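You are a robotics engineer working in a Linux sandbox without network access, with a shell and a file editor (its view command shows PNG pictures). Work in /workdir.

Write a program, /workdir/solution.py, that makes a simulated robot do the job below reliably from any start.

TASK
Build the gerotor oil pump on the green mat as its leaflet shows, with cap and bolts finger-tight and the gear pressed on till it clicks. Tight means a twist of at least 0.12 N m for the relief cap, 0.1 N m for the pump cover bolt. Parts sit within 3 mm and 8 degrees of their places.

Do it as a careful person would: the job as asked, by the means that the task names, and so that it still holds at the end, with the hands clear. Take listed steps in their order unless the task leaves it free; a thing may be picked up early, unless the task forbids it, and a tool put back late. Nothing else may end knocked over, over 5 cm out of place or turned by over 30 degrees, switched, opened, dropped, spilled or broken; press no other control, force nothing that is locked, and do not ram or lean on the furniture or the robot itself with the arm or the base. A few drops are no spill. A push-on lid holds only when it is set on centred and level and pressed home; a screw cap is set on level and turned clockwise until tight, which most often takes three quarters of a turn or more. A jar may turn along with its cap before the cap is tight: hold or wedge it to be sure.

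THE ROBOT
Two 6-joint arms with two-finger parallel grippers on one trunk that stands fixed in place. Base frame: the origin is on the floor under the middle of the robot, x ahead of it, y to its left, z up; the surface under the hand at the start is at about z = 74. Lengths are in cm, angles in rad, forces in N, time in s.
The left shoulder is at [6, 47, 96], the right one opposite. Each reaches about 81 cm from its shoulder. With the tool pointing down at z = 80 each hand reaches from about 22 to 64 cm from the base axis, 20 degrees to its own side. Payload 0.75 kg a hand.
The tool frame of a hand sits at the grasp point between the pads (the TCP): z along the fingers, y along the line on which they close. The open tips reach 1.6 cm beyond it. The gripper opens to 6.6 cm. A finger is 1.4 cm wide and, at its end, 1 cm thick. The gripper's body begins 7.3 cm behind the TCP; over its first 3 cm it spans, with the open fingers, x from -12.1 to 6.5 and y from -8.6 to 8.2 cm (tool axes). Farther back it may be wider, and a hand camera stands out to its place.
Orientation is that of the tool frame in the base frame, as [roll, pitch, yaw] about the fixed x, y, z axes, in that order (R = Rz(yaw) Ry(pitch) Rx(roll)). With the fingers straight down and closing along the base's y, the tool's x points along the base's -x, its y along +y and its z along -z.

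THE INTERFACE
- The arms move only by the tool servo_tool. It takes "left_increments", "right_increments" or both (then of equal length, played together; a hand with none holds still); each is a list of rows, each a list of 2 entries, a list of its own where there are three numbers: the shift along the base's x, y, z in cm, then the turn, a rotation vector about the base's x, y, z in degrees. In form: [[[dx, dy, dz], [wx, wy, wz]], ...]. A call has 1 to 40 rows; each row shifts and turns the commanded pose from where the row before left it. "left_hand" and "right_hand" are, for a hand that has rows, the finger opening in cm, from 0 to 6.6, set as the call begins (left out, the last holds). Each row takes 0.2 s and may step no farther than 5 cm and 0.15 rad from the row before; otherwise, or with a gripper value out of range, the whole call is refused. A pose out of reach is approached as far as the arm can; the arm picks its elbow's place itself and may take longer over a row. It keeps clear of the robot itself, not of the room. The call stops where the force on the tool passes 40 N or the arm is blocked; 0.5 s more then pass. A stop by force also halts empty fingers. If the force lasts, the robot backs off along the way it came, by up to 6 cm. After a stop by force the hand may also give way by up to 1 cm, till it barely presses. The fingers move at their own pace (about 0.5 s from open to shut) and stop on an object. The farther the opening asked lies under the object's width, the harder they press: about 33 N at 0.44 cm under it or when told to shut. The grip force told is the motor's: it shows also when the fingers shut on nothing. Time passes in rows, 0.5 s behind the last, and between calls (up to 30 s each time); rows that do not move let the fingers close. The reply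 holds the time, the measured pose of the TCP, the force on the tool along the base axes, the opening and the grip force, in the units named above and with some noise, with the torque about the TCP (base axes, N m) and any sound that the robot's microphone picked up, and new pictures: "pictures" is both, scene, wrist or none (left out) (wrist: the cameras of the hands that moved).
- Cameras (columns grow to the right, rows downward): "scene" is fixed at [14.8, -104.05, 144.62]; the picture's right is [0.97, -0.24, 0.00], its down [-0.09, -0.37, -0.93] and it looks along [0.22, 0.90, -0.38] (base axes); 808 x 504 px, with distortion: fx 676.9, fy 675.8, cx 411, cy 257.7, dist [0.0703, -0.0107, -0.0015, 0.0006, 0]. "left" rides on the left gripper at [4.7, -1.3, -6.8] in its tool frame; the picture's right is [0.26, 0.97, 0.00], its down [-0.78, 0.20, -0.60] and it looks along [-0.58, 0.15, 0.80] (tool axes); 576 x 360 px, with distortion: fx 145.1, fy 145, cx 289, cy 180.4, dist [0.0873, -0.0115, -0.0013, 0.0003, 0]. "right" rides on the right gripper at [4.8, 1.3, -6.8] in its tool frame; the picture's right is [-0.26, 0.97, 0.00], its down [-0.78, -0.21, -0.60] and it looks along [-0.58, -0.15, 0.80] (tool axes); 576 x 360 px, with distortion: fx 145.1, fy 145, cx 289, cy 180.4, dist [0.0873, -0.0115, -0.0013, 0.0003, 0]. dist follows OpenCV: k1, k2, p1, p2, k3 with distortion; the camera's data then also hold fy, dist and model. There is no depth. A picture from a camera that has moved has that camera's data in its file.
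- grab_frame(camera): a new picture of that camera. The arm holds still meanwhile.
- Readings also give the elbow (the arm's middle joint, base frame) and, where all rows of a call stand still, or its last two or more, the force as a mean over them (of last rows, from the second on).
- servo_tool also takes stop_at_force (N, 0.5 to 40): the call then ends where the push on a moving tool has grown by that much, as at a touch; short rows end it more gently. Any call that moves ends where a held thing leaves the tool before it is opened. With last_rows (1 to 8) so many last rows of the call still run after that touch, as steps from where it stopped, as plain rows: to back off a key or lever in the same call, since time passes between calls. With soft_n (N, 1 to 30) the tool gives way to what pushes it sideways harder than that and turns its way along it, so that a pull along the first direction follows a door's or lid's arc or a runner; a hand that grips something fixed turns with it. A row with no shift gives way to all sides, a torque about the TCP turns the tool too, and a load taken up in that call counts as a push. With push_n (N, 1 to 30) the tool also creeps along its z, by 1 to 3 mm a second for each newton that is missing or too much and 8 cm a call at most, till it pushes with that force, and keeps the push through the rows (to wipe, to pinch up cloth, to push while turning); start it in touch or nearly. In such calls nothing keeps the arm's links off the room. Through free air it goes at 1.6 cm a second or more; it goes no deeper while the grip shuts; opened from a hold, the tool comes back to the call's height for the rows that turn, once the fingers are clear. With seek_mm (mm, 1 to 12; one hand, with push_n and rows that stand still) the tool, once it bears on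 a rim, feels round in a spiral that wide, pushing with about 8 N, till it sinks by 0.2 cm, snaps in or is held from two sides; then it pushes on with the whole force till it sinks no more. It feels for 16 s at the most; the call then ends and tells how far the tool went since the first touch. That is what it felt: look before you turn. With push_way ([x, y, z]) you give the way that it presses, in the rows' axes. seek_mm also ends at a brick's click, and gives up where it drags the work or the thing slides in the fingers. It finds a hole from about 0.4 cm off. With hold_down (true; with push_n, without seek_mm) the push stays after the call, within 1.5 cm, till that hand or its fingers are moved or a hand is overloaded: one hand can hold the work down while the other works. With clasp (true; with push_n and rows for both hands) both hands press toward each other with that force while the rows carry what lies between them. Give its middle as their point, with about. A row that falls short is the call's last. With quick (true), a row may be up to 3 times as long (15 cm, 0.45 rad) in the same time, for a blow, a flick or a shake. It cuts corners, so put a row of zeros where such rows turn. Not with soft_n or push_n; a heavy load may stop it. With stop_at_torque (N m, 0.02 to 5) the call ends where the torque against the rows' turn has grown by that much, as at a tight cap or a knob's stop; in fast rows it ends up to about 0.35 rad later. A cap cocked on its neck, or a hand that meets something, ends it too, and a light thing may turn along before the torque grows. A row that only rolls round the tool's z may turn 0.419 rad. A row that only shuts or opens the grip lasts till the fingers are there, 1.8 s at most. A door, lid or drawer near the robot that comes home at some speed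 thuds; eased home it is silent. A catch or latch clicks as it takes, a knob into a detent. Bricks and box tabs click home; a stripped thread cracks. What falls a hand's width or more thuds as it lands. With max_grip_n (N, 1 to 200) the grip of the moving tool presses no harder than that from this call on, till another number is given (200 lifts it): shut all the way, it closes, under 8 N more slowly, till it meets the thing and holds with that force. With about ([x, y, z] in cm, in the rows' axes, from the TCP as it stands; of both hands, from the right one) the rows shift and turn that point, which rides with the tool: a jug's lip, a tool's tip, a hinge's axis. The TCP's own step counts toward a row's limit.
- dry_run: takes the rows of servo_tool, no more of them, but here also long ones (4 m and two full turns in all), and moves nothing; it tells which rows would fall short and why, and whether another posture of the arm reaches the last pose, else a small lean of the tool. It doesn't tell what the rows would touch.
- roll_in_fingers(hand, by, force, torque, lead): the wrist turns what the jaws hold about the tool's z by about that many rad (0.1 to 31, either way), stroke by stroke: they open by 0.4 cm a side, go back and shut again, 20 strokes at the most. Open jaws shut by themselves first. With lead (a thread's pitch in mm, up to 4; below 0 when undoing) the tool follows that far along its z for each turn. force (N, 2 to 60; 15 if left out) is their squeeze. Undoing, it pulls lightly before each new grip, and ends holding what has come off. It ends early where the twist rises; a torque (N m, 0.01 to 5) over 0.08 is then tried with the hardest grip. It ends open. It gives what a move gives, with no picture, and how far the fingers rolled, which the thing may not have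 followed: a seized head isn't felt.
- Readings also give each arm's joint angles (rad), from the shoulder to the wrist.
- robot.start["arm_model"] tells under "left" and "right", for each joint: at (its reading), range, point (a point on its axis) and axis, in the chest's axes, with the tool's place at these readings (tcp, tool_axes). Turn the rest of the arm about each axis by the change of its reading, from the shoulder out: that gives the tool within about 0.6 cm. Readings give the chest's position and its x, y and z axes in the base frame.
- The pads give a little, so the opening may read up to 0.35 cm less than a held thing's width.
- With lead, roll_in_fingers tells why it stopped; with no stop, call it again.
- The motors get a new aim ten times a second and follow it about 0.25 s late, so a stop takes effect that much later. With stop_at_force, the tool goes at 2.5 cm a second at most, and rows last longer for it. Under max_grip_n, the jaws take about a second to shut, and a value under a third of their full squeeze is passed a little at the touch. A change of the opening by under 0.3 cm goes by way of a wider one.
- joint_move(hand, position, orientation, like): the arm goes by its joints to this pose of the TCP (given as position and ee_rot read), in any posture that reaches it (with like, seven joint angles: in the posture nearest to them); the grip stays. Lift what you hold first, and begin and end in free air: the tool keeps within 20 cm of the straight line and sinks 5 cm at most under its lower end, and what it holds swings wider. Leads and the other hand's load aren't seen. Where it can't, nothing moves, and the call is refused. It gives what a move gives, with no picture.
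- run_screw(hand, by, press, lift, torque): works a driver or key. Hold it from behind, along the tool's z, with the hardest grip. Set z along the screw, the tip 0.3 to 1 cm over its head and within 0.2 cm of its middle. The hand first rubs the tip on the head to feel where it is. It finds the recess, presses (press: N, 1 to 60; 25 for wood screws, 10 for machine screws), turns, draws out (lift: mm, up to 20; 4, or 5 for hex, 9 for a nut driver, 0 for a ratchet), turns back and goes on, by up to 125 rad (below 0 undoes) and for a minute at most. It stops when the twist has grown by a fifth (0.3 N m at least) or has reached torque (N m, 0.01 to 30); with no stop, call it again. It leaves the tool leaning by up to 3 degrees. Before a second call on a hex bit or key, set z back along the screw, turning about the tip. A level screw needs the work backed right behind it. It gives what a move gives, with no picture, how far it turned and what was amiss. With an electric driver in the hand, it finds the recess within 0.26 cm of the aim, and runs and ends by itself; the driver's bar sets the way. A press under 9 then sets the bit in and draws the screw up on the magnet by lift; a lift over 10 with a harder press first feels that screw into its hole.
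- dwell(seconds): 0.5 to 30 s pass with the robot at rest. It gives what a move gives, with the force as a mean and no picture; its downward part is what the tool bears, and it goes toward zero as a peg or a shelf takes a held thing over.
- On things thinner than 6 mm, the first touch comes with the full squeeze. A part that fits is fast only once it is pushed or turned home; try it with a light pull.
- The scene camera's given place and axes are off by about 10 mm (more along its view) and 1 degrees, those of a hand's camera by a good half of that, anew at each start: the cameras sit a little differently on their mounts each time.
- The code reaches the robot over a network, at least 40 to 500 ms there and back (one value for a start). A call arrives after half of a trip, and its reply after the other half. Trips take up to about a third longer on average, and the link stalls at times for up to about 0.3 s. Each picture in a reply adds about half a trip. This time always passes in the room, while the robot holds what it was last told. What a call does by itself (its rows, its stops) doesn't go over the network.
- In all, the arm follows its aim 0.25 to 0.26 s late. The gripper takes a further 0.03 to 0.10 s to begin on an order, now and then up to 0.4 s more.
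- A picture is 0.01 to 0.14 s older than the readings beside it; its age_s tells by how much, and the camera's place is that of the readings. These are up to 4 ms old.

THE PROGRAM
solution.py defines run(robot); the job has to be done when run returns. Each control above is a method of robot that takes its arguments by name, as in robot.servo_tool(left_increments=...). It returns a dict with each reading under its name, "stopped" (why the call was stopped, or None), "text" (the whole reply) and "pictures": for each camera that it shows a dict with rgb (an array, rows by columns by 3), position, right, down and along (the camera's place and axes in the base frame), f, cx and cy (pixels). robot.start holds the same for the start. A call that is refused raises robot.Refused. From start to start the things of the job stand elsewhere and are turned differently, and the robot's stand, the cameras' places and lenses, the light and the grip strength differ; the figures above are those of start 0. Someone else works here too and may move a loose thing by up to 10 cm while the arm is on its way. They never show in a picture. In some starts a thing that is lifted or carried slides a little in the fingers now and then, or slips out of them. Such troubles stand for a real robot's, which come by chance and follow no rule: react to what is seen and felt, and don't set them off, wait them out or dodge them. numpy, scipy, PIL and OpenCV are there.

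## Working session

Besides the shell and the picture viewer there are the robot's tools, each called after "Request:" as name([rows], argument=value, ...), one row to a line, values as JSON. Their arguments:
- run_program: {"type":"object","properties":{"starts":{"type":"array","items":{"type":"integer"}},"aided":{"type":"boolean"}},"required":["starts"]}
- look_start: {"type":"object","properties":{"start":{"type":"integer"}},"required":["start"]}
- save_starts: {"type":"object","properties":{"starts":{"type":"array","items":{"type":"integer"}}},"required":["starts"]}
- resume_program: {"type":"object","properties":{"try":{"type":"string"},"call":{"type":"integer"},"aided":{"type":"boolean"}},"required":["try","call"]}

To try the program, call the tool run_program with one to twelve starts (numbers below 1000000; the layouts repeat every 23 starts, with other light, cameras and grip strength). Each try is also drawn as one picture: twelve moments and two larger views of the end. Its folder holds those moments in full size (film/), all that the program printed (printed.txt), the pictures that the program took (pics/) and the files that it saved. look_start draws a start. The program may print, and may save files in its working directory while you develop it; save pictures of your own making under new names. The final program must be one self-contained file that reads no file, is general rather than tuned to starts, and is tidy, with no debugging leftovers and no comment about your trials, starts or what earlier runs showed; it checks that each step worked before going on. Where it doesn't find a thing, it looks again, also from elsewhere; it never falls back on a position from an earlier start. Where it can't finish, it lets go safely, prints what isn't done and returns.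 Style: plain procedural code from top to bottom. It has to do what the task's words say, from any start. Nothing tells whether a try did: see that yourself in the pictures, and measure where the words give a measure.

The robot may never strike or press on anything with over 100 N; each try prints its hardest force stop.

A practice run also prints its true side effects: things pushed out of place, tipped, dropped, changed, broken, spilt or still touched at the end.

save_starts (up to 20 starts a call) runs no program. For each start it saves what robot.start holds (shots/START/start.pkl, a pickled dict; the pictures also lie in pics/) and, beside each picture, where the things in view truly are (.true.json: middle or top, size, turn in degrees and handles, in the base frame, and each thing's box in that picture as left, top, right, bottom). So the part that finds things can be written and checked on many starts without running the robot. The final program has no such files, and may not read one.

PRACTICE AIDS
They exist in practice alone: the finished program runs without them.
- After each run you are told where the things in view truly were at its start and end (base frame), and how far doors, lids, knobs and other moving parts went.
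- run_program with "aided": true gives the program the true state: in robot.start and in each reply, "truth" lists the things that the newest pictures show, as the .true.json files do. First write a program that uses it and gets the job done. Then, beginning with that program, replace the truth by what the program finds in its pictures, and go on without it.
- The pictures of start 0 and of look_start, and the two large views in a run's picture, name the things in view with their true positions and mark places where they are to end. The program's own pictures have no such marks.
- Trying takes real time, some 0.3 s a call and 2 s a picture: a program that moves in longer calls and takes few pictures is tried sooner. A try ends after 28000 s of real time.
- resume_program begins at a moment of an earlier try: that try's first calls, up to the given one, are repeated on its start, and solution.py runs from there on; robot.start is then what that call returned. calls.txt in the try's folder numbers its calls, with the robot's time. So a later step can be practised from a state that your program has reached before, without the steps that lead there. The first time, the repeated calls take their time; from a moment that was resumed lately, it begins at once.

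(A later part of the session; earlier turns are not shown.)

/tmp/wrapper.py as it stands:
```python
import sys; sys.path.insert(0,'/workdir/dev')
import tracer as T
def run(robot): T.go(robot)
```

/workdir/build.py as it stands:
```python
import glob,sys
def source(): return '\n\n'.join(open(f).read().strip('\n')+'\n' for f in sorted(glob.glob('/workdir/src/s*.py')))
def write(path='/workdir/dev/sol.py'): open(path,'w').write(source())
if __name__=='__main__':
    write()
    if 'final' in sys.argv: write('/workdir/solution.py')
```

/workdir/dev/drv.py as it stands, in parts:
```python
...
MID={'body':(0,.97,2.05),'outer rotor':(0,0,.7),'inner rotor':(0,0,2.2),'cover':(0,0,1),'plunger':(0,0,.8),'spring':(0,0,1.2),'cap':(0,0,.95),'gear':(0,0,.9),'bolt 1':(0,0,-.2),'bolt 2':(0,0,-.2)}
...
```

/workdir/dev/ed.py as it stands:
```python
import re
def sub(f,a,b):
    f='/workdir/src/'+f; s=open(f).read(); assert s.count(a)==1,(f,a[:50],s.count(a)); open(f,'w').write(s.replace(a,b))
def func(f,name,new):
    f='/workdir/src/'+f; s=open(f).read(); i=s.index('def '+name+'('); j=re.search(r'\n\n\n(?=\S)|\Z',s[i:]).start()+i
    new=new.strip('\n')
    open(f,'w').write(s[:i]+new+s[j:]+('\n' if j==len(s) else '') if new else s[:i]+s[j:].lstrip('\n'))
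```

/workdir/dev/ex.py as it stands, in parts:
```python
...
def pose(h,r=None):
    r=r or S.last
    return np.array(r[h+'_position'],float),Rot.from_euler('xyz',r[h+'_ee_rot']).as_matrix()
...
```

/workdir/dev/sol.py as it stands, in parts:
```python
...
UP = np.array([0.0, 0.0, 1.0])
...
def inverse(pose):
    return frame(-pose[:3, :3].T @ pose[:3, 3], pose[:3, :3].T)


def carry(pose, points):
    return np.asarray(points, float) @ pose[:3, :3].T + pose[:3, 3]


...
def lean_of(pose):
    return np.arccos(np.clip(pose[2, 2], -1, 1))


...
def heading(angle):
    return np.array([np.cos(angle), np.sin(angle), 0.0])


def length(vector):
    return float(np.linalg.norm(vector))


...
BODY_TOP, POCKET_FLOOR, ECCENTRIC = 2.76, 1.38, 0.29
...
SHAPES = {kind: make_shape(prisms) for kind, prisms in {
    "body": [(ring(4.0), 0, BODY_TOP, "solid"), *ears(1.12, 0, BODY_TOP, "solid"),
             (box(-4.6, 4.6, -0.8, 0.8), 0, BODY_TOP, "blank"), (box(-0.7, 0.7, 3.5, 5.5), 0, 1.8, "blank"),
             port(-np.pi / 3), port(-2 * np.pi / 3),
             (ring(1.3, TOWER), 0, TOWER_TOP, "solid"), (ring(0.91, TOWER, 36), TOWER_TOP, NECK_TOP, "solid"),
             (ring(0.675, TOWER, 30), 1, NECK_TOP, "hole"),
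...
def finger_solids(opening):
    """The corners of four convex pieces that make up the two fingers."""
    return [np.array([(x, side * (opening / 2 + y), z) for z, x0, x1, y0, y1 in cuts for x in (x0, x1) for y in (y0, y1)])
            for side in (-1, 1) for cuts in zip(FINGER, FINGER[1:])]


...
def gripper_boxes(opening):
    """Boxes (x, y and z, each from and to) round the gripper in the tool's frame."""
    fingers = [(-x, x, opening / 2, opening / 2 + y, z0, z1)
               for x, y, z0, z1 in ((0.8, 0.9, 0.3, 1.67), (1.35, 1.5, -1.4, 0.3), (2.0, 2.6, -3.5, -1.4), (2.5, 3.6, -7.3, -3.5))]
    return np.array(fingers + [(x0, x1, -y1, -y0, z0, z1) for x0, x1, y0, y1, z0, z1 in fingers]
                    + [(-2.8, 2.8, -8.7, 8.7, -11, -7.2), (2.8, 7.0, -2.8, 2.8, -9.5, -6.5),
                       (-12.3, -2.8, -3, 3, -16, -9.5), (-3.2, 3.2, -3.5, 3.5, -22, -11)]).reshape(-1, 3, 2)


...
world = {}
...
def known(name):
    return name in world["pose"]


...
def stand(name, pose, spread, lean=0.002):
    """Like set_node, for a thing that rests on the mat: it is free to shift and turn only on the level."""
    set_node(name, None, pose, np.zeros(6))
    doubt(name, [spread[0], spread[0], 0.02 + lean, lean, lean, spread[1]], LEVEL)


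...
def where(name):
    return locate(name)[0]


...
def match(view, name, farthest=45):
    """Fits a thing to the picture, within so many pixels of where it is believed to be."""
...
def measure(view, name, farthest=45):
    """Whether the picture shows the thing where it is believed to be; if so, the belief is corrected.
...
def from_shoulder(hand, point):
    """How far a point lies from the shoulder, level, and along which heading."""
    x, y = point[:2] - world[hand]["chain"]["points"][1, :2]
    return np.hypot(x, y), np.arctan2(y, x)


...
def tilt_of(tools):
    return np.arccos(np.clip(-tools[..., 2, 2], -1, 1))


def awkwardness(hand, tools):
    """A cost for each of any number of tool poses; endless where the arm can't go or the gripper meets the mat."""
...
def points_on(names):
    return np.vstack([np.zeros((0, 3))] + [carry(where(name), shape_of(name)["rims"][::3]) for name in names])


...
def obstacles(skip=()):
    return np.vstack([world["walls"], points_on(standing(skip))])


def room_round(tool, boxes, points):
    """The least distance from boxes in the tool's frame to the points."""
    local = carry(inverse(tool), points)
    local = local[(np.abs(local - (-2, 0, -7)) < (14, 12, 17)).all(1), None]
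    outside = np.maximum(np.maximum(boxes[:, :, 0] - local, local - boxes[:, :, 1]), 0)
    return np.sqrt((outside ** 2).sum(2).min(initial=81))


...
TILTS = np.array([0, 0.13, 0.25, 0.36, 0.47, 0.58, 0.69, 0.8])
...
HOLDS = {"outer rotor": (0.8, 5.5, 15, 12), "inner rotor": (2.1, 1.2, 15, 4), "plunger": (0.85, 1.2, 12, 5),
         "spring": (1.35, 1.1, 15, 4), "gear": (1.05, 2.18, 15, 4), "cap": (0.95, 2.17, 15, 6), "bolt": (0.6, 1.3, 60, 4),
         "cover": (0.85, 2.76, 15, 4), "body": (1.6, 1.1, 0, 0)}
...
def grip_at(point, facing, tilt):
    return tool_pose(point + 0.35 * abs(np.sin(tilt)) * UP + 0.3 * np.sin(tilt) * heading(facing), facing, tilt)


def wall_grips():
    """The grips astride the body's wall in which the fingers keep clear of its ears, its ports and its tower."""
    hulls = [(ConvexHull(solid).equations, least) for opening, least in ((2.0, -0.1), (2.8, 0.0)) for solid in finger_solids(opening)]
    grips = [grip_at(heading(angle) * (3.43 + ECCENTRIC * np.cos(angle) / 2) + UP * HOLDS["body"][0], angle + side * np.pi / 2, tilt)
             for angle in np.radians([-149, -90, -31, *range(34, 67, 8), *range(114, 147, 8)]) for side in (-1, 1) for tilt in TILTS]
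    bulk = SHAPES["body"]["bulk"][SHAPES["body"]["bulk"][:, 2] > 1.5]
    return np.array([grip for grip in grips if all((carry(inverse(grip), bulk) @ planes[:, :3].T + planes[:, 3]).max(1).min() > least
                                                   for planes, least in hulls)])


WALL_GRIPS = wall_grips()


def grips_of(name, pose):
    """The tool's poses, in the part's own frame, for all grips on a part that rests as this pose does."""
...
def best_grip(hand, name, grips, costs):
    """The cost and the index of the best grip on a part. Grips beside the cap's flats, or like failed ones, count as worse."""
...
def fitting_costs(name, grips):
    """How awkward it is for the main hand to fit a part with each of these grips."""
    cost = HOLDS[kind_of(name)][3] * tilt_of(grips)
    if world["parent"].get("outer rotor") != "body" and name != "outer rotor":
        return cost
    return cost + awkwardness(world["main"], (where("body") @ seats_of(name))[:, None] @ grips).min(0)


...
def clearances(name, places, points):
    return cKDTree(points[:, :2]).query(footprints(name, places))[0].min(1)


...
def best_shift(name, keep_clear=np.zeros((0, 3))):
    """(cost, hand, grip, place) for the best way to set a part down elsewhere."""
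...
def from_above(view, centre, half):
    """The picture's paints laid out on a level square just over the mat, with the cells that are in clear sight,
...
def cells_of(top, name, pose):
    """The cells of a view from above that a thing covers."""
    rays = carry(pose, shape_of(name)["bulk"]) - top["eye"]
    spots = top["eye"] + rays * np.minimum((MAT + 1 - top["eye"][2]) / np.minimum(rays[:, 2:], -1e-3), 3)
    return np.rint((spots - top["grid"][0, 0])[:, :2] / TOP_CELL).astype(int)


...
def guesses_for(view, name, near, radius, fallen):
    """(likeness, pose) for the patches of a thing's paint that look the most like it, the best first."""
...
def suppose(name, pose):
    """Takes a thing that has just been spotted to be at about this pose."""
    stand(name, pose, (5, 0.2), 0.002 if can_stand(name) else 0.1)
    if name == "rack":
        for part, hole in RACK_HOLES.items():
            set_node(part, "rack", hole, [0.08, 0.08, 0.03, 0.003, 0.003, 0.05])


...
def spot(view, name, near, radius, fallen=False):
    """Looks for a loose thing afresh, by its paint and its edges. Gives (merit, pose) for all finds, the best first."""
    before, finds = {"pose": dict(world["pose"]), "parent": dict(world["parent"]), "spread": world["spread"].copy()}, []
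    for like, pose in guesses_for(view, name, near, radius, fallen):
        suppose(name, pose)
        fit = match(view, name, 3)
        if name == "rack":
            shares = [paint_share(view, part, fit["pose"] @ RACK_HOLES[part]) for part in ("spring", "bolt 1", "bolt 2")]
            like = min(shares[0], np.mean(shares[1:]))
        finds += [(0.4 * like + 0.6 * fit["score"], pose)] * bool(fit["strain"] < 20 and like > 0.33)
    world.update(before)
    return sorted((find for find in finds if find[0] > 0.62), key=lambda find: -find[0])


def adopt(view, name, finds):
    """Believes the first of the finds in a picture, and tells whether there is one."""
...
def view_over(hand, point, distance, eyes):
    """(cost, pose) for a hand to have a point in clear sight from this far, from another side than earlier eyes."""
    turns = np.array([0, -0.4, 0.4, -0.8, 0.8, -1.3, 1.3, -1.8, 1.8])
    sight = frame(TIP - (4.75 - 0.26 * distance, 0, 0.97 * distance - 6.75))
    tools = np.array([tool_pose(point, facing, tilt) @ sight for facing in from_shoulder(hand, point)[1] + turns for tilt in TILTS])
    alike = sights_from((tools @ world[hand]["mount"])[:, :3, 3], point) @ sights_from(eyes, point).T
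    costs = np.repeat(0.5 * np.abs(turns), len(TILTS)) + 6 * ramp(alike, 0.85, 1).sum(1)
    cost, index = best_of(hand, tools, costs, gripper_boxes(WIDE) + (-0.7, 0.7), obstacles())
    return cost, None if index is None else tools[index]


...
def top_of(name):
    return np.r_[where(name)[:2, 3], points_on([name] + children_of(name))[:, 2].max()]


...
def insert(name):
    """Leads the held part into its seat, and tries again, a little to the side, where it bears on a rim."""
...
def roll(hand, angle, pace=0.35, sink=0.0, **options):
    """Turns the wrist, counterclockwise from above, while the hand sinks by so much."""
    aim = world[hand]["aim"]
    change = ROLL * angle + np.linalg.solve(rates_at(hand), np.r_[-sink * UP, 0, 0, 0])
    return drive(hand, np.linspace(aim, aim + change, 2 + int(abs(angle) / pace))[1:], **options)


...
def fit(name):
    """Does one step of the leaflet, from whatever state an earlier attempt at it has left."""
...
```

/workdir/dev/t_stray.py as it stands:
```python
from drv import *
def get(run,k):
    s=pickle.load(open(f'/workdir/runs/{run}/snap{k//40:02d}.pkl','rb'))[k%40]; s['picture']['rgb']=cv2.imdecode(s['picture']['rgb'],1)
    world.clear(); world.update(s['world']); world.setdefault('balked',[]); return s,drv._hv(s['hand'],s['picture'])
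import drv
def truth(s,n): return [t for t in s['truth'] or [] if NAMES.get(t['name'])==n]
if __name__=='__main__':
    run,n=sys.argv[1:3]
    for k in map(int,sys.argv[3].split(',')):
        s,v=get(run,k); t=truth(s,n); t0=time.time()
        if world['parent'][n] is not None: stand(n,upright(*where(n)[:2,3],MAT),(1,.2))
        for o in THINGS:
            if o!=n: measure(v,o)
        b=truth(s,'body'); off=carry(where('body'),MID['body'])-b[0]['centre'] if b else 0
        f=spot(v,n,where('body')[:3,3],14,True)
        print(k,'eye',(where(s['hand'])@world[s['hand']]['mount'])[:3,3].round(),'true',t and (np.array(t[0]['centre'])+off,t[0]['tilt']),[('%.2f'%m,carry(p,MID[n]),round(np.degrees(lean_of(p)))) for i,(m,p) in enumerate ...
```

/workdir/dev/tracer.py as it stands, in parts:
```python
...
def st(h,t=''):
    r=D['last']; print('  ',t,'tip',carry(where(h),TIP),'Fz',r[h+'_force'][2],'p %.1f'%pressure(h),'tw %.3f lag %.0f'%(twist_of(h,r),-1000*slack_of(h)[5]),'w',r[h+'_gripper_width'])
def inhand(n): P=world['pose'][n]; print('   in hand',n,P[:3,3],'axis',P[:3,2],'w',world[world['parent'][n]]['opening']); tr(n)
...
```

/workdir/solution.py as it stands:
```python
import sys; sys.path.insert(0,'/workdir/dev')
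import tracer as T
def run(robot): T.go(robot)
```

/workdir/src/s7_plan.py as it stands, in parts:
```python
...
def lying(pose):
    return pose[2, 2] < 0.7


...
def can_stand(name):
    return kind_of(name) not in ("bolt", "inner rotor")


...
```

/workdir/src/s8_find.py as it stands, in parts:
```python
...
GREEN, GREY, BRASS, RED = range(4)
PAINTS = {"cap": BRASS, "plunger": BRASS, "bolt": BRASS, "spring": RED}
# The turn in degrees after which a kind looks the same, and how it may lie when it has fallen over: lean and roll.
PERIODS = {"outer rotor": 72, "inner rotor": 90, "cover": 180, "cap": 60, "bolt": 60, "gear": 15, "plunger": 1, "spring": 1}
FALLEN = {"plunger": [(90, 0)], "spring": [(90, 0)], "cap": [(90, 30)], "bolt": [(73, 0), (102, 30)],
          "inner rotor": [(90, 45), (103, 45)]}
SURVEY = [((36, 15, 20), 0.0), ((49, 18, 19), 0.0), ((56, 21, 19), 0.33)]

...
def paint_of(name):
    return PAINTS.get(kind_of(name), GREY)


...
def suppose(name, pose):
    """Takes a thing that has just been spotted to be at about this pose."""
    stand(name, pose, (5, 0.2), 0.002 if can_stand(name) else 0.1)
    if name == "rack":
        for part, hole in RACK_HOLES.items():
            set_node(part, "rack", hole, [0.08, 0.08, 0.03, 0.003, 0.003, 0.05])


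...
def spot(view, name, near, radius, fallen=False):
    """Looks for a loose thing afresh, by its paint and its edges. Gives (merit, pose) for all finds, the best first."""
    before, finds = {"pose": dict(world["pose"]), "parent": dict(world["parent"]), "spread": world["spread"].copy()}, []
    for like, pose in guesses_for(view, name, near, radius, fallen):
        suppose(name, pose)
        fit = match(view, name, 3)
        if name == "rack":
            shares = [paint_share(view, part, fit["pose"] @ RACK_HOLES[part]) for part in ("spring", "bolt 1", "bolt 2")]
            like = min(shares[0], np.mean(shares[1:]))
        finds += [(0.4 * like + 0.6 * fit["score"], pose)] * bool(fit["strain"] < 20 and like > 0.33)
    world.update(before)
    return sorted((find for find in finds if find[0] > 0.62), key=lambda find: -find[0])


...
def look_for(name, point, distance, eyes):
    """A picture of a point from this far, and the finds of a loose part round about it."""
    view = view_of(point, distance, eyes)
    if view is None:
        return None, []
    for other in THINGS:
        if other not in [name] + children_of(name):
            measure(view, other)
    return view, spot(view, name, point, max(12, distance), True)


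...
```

```bash
cd /workdir/dev; export OMP_NUM_THREADS=1 OPENBLAS_NUM_THREADS=1; grep -n "lying(" ../src/*.py | cut -c1-170; sed -n '/^def search_pose/,$p' ../src/s4_fit.py; grep -n "def lean_of" -A3 ../src/s1_geom.py
```

```text
../src/s7_plan.py:121:def lying(pose):
../src/s7_plan.py:147:    if lying(pose):
../src/s7_plan.py:207:    if name == "cap" and not lying(where(name)):
../src/s7_plan.py:305:    if lying(pose) or (not rests and world["parent"][name] in HANDS):
../src/s9_job.py:91:        stand(name, pose, (0.3, 0.1), 0.002 + 0.05 * lying(pose))
../src/s9_job.py:184:        if plan[1] and (length(gap(plan[3], where(name))) > 1.5 or lying(where(name))):
../src/s9z_run.py:262:        if for_good or can_stand(name) or hand != world["main"] or lying(where(name)):
def search_pose(view, prior, edges, spread, farthest):
    """The best fit of a thing that is expected at a pose in the camera, give or take a covariance."""
    stiffness = np.linalg.inv(spread)
    seen = outline_in(view, prior, edges)
    if seen["weight"].sum() < 3:
        return {"pose": prior, "score": 0.0, "count": 0.0, "strain": 0.0, "reach": 0}
    axes = np.repeat(np.eye(2), len(seen["points"]), axis=0)
    rates = edge_rates(view, prior, np.vstack([seen["points"]] * 2), axes)
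    weighted = rates * np.tile(seen["weight"], 2)[:, None] / seen["weight"].sum()
    reach = int(np.clip(3 * np.sqrt(((rates @ spread) * weighted).sum() / 2), 2, farthest))
    fits = []
    for shift in best_shifts(view, seen, reach, 1 + (reach > 3) + 2 * (reach > 12)):
        step = np.linalg.solve(weighted.T @ rates + stiffness / 5, weighted.T @ (axes @ shift))
        fits.append(fit_pose(view, prior @ nudge(step), edges, stiffness, prior))
    best = max(fits, key=lambda fit: fit["score"] - 0.004 * fit["strain"])
    if 0.2 < best["score"] < 0.55 and best["count"] > 100:
        best = fit_pose(view, best["pose"], edges, stiffness, prior)
    return dict(best, reach=reach)


def find_mount(pictures, told, opening):
    """The camera's true pose on its gripper, from the fingers' outline in pictures with different backgrounds."""
    view = make_view(dict(pictures[0], rgb=np.max([picture["rgb"] for picture in pictures], axis=0)))
    outline, outward = finger_outline(opening)
    light = cv2.GaussianBlur(np.clip(view["tone"].max(2), 45, 95), (0, 0), 1.5)
    steps = np.stack(np.meshgrid(*(np.arange(-span, span + 0.01, 0.15) for span in (1.5, 1.5, 2.4))), -1).reshape(-1, 1, 3)
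    outside, inside = (sample(light, project(view, carry(inverse(told), outline[::2, :3] + side * outward[::2] - steps)),
                              cv2.INTER_LINEAR).mean(1) for side in (0.15, -0.15))
    start = frame(steps[np.argmax(outside - inside), 0]) @ told
    stiffness = passed_on(start).T @ np.diag(1 / np.square([0.5, 0.5, 0.5, 0.007, 0.007, 0.007])) @ passed_on(start)
    fit = fit_pose(view, inverse(start), outline, stiffness, inverse(start), reaches=(4, 3, 3, 2, 1.5, 1.5))
    return inverse(fit["pose"]), fit["score"]
67:def lean_of(pose):
68-    return np.arccos(np.clip(pose[2, 2], -1, 1))
69-
70-
```

```bash
cd /workdir/dev; export OMP_NUM_THREADS=1 OPENBLAS_NUM_THREADS=1; python3 - <<'EOF'
from ed import *
sub('s8_find.py','''          "inner rotor": [(90, 45), (103, 45)]}
''','''          "inner rotor": [(90, 45), (103, 45)], "gear": [(22, 0), (44, 0)],
          "outer rotor": [(lean, roll) for lean in (22, 44, 66) for roll in (0, 36)],
          "cover": [(lean, roll) for lean in (20, 40) for roll in (0, 45, 90, 135)]}
''')
sub('s8_find.py','''# The turn in degrees after which a kind looks the same, and how it may lie when it has fallen over: lean and roll.''','''# The turn in degrees after which a kind looks the same, and how it may lie, or lean on something, after a fall: lean and roll.''')
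sub('s8_find.py','''    stand(name, pose, (5, 0.2), 0.002 if can_stand(name) else 0.1)''','''    stand(name, pose, (5, 0.2), 0.15 if propped(pose) else 0.002 if can_stand(name) else 0.1)''')
sub('s8_find.py','''        finds += [(0.4 * like + 0.6 * fit["score"], pose)] *''','''        finds += [(0.4 * like + 0.6 * fit["score"] - 0.04 * propped(pose), pose)] *''')
sub('s8_find.py','''spot(view, name, point, max(12, distance), True)''','''spot(view, name, point, max(12, distance), name in world["astray"] or paint_of(name) != GREY)''')
sub('s7_plan.py','''    return pose[2, 2] < 0.7
''','''    return lean_of(pose) > 1.2


def propped(pose):
    return 0.25 < lean_of(pose) <= 1.2
''')
sub('s7_plan.py','''    if lying(pose):
        above''','''    if lying(pose) or propped(pose):
        above''')
EOF
python3 ../build.py; python3 t_stray.py 026_start825 "outer rotor" 31,33,34,35,36,37,38,39,40,41,42,43 | cut -c1-260
```

```text
31 eye [39. 12. 92.] true (array([46.21, 13.8 , 76.37]), 43) [('0.69', array([46.21, 13.66, 76.41]), 44)] 1.7s
33 eye [39.  9. 87.] true (array([46.21, 13.85, 76.38]), 43) [] 0.9s
34 eye [41. 15. 87.] true (array([46.2 , 13.82, 76.37]), 43) [] 1.3s
35 eye [47. 15. 85.] true (array([46.23, 13.77, 76.37]), 43) [] 0.4s
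36 eye [39.  9. 87.] true (array([46.19, 13.85, 76.38]), 43) [] 0.6s
37 eye [35. 15. 87.] true (array([46.19, 13.82, 76.38]), 43) [('0.68', array([46.19, 13.67, 76.41]), 44)] 1.2s
38 eye [37. 14. 98.] true (array([46.2 , 13.82, 76.38]), 43) [('0.70', array([46.19, 13.68, 76.41]), 44)] 1.7s
39 eye [50. 17. 97.] true (array([46.19, 13.82, 76.38]), 43) [('0.72', array([46.18, 13.88, 76.41]), 44)] 1.6s
40 eye [41. 27. 92.] true (array([46.18, 13.83, 76.38]), 43) [] 1.0s
41 eye [ 48. -16.  97.] true (array([46.17, 13.83, 76.38]), 43) [] 0.2s
42 eye [ 31. -15.  99.] true (array([46.17, 13.83, 76.38]), 43) [] 0.3s
43 eye [27.  4. 96.] true (array([46.17, 13.83, 76.37]), 43) [] 1.0s
```

```bash
cd /workdir/dev; export OMP_NUM_THREADS=1 OPENBLAS_NUM_THREADS=1; cat > t_lean.py <<'EOF'
from t_stray import *
s,v=get('026_start825',38); n='outer rotor'
for o in THINGS:
    if o!=n: measure(v,o)
f=spot(v,n,where('body')[:3,3],14,True); adopt(v,n,f); print(where(n).round(2), carry(where(n),MID[n]), match(v,n)['score'])
g=grips_of(n,where(n)); c,i=best_grip(world['main'],n,g,fitting_costs(n,g)); print(world['main'],c,i)
if i is not None: print(np.degrees(tilt_of(g[i])),np.degrees(tilt_of(where(n)@g[i])),carry(where(n)@g[i],TIP))
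p=best_shift(n); print(p[:2]); 
if p[1]: print(np.degrees(tilt_of(p[2])),np.degrees(tilt_of(where(n)@p[2])),carry(where(n)@p[2],TIP),p[3][:3,3],lean_of(p[3]))
for h in HANDS:
    T=where(n)@g; pts=obstacles([n]); print(h,awkwardness(h,T).round(1),[round(room_round(t,gripper_boxes(6.6),pts),2) for t in T])
EOF
python3 t_lean.py
cat > t_flat.py <<'EOF'
from t_stray import *
import re,glob
bad=0;tot=0
for run in sys.argv[1:]:
    L=open(f'/workdir/runs/{run}/out.txt').read().split('\n')
    for i,l in enumerate(L):
        m=re.match(r'\s+spot (outer rotor|cover|gear) 0',l)
        if m:
            k=int([x for x in L[:i] if x.startswith('  pic')][-1].split()[1]); n=m[1]
            for kk in (k,):
                s,v=get(run,kk); t=truth(s,n)
                if world['parent'][n] is not None or not t: continue
                for o in THINGS:
                    if o!=n: measure(v,o)
                t0=time.time(); f=spot(v,n,top_of(n),12,True); tot+=1
                fl=[m for m,p in f if not propped(p)]; pr=[m for m,p in f if propped(p)]
                print(run[4:],kk,n,'flat %.2f propped %.2f'%(max(fl or [0]),max(pr or [0])),'%.1fs'%(time.time()-t0))
EOF
python3 t_flat.py 026_start552 026_start652 026_start676 026_start751 026_start873
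```

```text
[[-0.03 -0.9   0.44 45.95]
 [ 0.82  0.23  0.52 13.48]
 [-0.57  0.38  0.73 75.86]
 [ 0.    0.    0.    1.  ]] [46.26 13.85 76.37] 0.7174536803943216
left 3.4187317956037755 15
2.578315360448626 45.836623610465864 [46.31 13.9  76.46]
(np.float64(3.717927401441219), 'left')
16.329291878868762 26.929016371148688 [46.39 14.   76.45] [52.64 17.38 74.  ] 0.0
left [0.3 0.7 1.  1.3 1.5 1.8 2.1 2.3 0.3 0.6 0.9 1.1 1.4 1.6 1.9 2.1] [np.float64(0.56), np.float64(0.68), np.float64(0.72), np.float64(0.67), np.float64(0.63), np.float64(0.59), np.float64(0.58), np.float64(0.59), np.float64(0.72), np.float64(0.76), np.float64(0.72), np.float64(0.66), np.float64(0.62), np.float64(0.57), np.float64(0.54), np.float64(0.54)]
right [inf inf inf inf inf inf inf inf inf inf inf inf inf inf inf inf] [np.float64(0.56), np.float64(0.68), np.float64(0.72), np.float64(0.67), np.float64(0.63), np.float64(0.59), np.float64(0.58), np.float64(0.59), np.float64(0.72), np.float64(0.76), np.float64(0.72), np.float64(0.66), np.float64(0.62), np.float64(0.57), np.float64(0.54), np.float64(0.54)]Traceback (most recent call last):
  File "/workdir/dev/t_flat.py", line 12, in <module>
    if world['parent'][n] is not None or not t: continue
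       ~~~~~~~~~~~~~~~^^^
KeyError: 'outer rotor'
```

```bash
cd /workdir/dev; export OMP_NUM_THREADS=1 OPENBLAS_NUM_THREADS=1; sed -i "s/if world\['parent'\]\[n\] is not None or not t/if 'mat' not in world or world['parent'][n] is not None or not t/" t_flat.py; python3 t_flat.py 026_start552 026_start652 026_start676 026_start751 026_start873; awk 'length>130{print FILENAME":"FNR": "$0}' ../src/*.py
```

```text
start552 7 gear flat 0.75 propped 0.00 0.8s
start552 24 outer rotor flat 0.66 propped 0.00 0.7s
start552 32 outer rotor flat 0.73 propped 0.00 0.9s
start552 136 cover flat 0.83 propped 0.00 1.8s
start552 194 gear flat 0.79 propped 0.00 0.8s
start652 13 outer rotor flat 0.68 propped 0.00 0.8s
start652 55 outer rotor flat 0.75 propped 0.00 1.1s
start652 126 cover flat 0.86 propped 0.00 2.0s
start676 16 outer rotor flat 0.64 propped 0.00 0.7s
start676 26 outer rotor flat 0.64 propped 0.00 0.8s
start676 30 outer rotor flat 0.65 propped 0.00 0.8s
start676 31 outer rotor flat 0.71 propped 0.00 1.1s
start676 33 outer rotor flat 0.62 propped 0.00 0.8s
start676 41 outer rotor flat 0.76 propped 0.00 1.0s
start676 97 cover flat 0.88 propped 0.00 2.0s
start676 164 gear flat 0.78 propped 0.00 0.6s
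start751 7 cover flat 0.87 propped 0.00 1.9s
start751 16 outer rotor flat 0.84 propped 0.00 1.5s
start751 38 outer rotor flat 0.77 propped 0.00 1.3s
start751 134 cover flat 0.88 propped 0.00 1.7s
start751 190 gear flat 0.77 propped 0.00 0.6s
start873 7 gear flat 0.76 propped 0.00 0.4s
start873 24 outer rotor flat 0.82 propped 0.00 1.3s
start873 32 outer rotor flat 0.71 propped 0.00 0.8s
start873 94 cover flat 0.68 propped 0.00 1.3s
start873 102 cover flat 0.78 propped 0.00 1.5s
start873 175 gear flat 0.77 propped 0.00 0.7s
../src/s3_parts.py:89:                for x, y, z0, z1 in ((0.8, 0.9, 0.3, 1.67), (1.35, 1.5, -1.4, 0.3), (2.0, 2.6, -3.5, -1.4), (2.5, 3.6, -7.3, -3.5))]
../src/s7_plan.py:135:     hulls = [(ConvexHull(solid).equations, least) for opening, least in ((2.0, -0.1), (2.8, 0.0)) for solid in finger_solids(opening)]
../src/s7_plan.py:136:     grips = [grip_at(heading(angle) * (3.43 + ECCENTRIC * np.cos(angle) / 2) + UP * HOLDS["body"][0], angle + side * np.pi / 2, tilt)
../src/s7_plan.py:137:              for angle in np.radians([-149, -90, -31, *range(34, 67, 8), *range(114, 147, 8)]) for side in (-1, 1) for tilt in TILTS]
../src/s7_plan.py:139:     return np.array([grip for grip in grips if all((carry(inverse(grip), bulk) @ planes[:, :3].T + planes[:, 3]).max(1).min() > least
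../src/s7_plan.py:352:     blocked = np.array([clearances("body", places, points_on([name])) < needed for name in loose]).reshape(len(loose), len(places))
../src/s8_find.py:312:     tools = np.array([tool_pose(point, facing, tilt) @ sight for facing in from_shoulder(hand, point)[1] + turns for tilt in TILTS])
```

```bash
cd /workdir/dev; export OMP_NUM_THREADS=1 OPENBLAS_NUM_THREADS=1; cat > t_or.py <<'EOF'
from t_stray import *
ims=[]
for run,k in [('026_start676',16),('026_start676',33),('026_start552',24),('026_start652',13)]:
    s,v=get(run,k); n='outer rotor'
    for o in THINGS:
        if o!=n: measure(v,o)
    g=guesses_for(v,n,top_of(n),12,False); out=[]
    for like,pose in g[:4]:
        suppose(n,pose); f=match(v,n,3); out.append('%.2f/%.2f'%(like,f['score']))
    print(run,k,out)
    top=from_above(v,top_of(n),8); p=top['paint']; im=np.uint8(255*np.dstack([p[...,2]+p[...,1],p[...,0]+p[...,1],p[...,1]]).clip(0,1)*(.4+.6*top['seen'][...,None]))
    c=cells_of(top,n,g[0][1]); 
    im=cv2.resize(im,None,fx=3,fy=3,interpolation=0); im[c[::5,1]*3+1,c[::5,0]*3+1]=(255,0,0)
    ims.append(np.vstack([im,cv2.resize(s['picture']['rgb'][30:230,188:388],(240,240))]))
cv2.imwrite('../v/a.png',np.hstack(ims)[...,::-1])
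EOF
python3 t_or.py
```

```text
026_start676 16 ['0.74/0.58', '0.74/0.57', '0.72/0.58', '0.72/0.57']
026_start676 33 ['0.72/0.56', '0.71/0.56', '0.70/0.56', '0.70/0.57']
026_start552 24 ['0.79/0.57', '0.79/0.57', '0.78/0.58', '0.78/0.56']
026_start652 13 ['0.83/0.58', '0.83/0.58', '0.81/0.59', '0.81/0.58']
```

View /workdir/v/a.png

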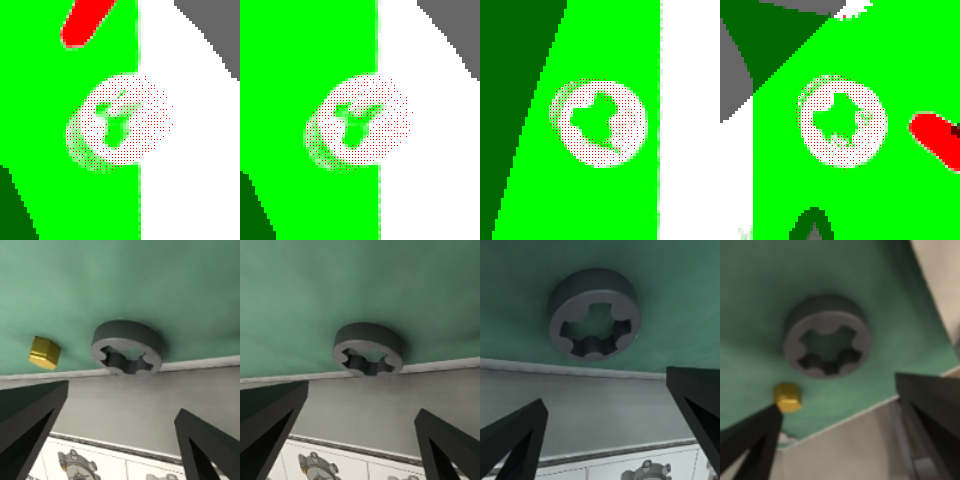

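```bash
cd /workdir/dev; export OMP_NUM_THREADS=1 OPENBLAS_NUM_THREADS=1; cat > t_or2.py <<'EOF'
from t_stray import *
import glob
T=[];F=[]
n='outer rotor'
for d in sorted(glob.glob('/workdir/runs/02[456]_*')):
    run=d.split('/')[-1]
    for k in range(0,9):
        try: s,v=get(run,k)
        except Exception: continue
        t=truth(s,n)
        if 'cast' not in world[v['hand']]: continue
        for o in THINGS:
            if o!=n and known(o): measure(v,o)
        if k%2 and known('gear'): del world['pose']['gear'],world['parent']['gear']
        before={"pose": dict(world["pose"]), "parent": dict(world["parent"]), "spread": world["spread"].copy()}
        bt=bf=0
        for like,pose in guesses_for(v,n,where(v['hand'])[:3,3],30,False):
            suppose(n,pose); f=match(v,n,3); m=(.4*like+.6*f['score'])*(f['strain']<20)
            if t and length(np.array(t[0]['centre'][:2])-pose[:2,3])<4: bt=max(bt,m)
            else: bf=max(bf,m)
        if bt: T.append(bt)
        if bf: F.append((round(bf,2),run,k))
print(np.sort(T).round(2)[:40],len(T)); print(sorted(F)[::-1][:12],len(F))
EOF
python3 t_or2.py
```

```text
[0.47 0.57 0.61 0.61 0.63 0.64 0.64 0.64 0.64 0.64 0.64 0.64 0.64 0.65 0.65 0.65 0.65 0.65 0.66 0.66 0.67 0.68 0.69 0.69 0.69 0.69 0.69 0.7  0.7  0.7  0.7  0.7  0.7  0.71 0.71 0.71 0.71 0.71 0.71 0.71] 106
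[(0.61, '026_start652', 3), (0.52, '026_start776', 0), (0.52, '024_start477', 0), (0.51, '026_start849', 3), (0.47, '026_start727', 3), (0.47, '024_start451', 3), (0.43, '026_start652', 0), (0.41, '025_start625', 1), (0.41, '025_start557', 0), (0.4, '026_start751', 2), (0.4, '025_start557', 1), (0.39, '026_start652', 5)] 18
```

```bash
cd /workdir/dev; export OMP_NUM_THREADS=1 OPENBLAS_NUM_THREADS=1; python3 - <<'EOF'
from ed import *
sub('s8_find.py','''    return sorted((find for find in finds if find[0] > 0.62), key=lambda find: -find[0])''','''    least = 0.57 if name == "outer rotor" else 0.62
    return sorted((find for find in finds if find[0] > least), key=lambda find: -find[0])''')
sub('s3_parts.py','''    fingers = [(-x, x, opening / 2, opening / 2 + y, z0, z1)
               for x, y, z0, z1 in ((0.8, 0.9, 0.3, 1.67), (1.35, 1.5, -1.4, 0.3), (2.0, 2.6, -3.5, -1.4), (2.5, 3.6, -7.3, -3.5))]
''','''    pieces = (0.8, 0.9, 0.3, 1.67), (1.35, 1.5, -1.4, 0.3), (2.0, 2.6, -3.5, -1.4), (2.5, 3.6, -7.3, -3.5)
    fingers = [(-x, x, opening / 2, opening / 2 + y, z0, z1) for x, y, z0, z1 in pieces]
''')
func('s7_plan.py','wall_grips','''def wall_grips():
    """The grips astride the body's wall in which the fingers keep clear of its ears, its ports and its tower."""
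    def clear(grip, opening, least):
        points = carry(inverse(grip), bulk)
        hulls = [ConvexHull(solid).equations for solid in finger_solids(opening)]
        return all((points @ planes[:, :3].T + planes[:, 3]).max(1).min() > least for planes in hulls)
    bulk, grips = SHAPES["body"]["bulk"][SHAPES["body"]["bulk"][:, 2] > 1.5], []
    for angle in np.radians([-149, -90, -31, *range(34, 67, 8), *range(114, 147, 8)]):
        point = heading(angle) * (3.43 + ECCENTRIC * np.cos(angle) / 2) + UP * HOLDS["body"][0]
        grips += [grip_at(point, angle + side * np.pi / 2, tilt) for side in (-1, 1) for tilt in TILTS]
    return np.array([grip for grip in grips if clear(grip, 2.0, -0.1) and clear(grip, 2.8, 0.0)])
''')
sub('s7_plan.py','''    blocked = np.array([clearances("body", places, points_on([name])) < needed for name in loose]).reshape(len(loose), len(places))
''','''    blocked = np.reshape([clearances("body", places, points_on([name])) < needed for name in loose], (len(loose), len(places)))
''')
sub('s8_find.py','''    turns = np.array([0, -0.4, 0.4, -0.8, 0.8, -1.3, 1.3, -1.8, 1.8])
''','''    bearing, turns = from_shoulder(hand, point)[1], np.array([0, -0.4, 0.4, -0.8, 0.8, -1.3, 1.3, -1.8, 1.8])
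''')
sub('s8_find.py','for facing in from_shoulder(hand, point)[1] + turns for tilt','for facing in bearing + turns for tilt')
EOF
cp sol.py /tmp/sol_old.py; python3 ../build.py; python3 lint.py | grep -v "in top"; python3 -c "
import sys; sys.path.insert(0,'/tmp'); import sol, sol_old, numpy as np
print(sol.WALL_GRIPS.shape, np.allclose(sol.WALL_GRIPS,sol_old.WALL_GRIPS))"; cat mock.sh; (time Q=1 timeout 500 python3 mock.py 23:29) 2>&1 | tail -12; grep -n "def press\|wrapf('roll'" tracer.py | cut -c1-80
```

```text
unused set()
lines 2213 long []
(179, 4, 4) True
#!/bin/bash
cd /workdir/dev; export OMP_NUM_THREADS=1 OPENBLAS_NUM_THREADS=1
(python3 mock.py 0 1 2 3 4 5 6 7 8 9 10 11 > /tmp/m1.txt 2>&1 &  python3 mock.py 12 13 14 15 16 17 18 19 20 21 22 > /tmp/m2.txt 2>&1; wait); cat /tmp/m1.txt /tmp/m2.txt | sed 's#/-\?0\.[01]##g'
python3 -c "
import cv2,numpy as np
cv2.imwrite('../v/a.png',np.vstack([cv2.imread('../v/m0.png'),cv2.imread('../v/m12.png')]))"
Traceback (most recent call last):
  File "/workdir/dev/mock.py", line 80, in <module>
    ims=[i for i in [build(k) for k in ks] if i is not None][:24]; ims+=[ims[0]*0]*(-len(ims)%6)
                                                                         ~~~^^^
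IndexError: list index out of range

real	0m26.083s
user	0m25.966s
sys	0m0.096s
28:    wrapf('roll',lambda r,h,a,p=1,*x:st(h,'stroke' if p>.05 else 'creep %.0f'
```

```bash
cd /workdir/dev; sed -i "s/-1000\*slack_of(h)\[5\]/100*strain_of(h)/" tracer.py; grep -c strain_of tracer.py; python3 -c "import tracer"; cp /tmp/wrapper.py ../solution.py
```

```text
1
```

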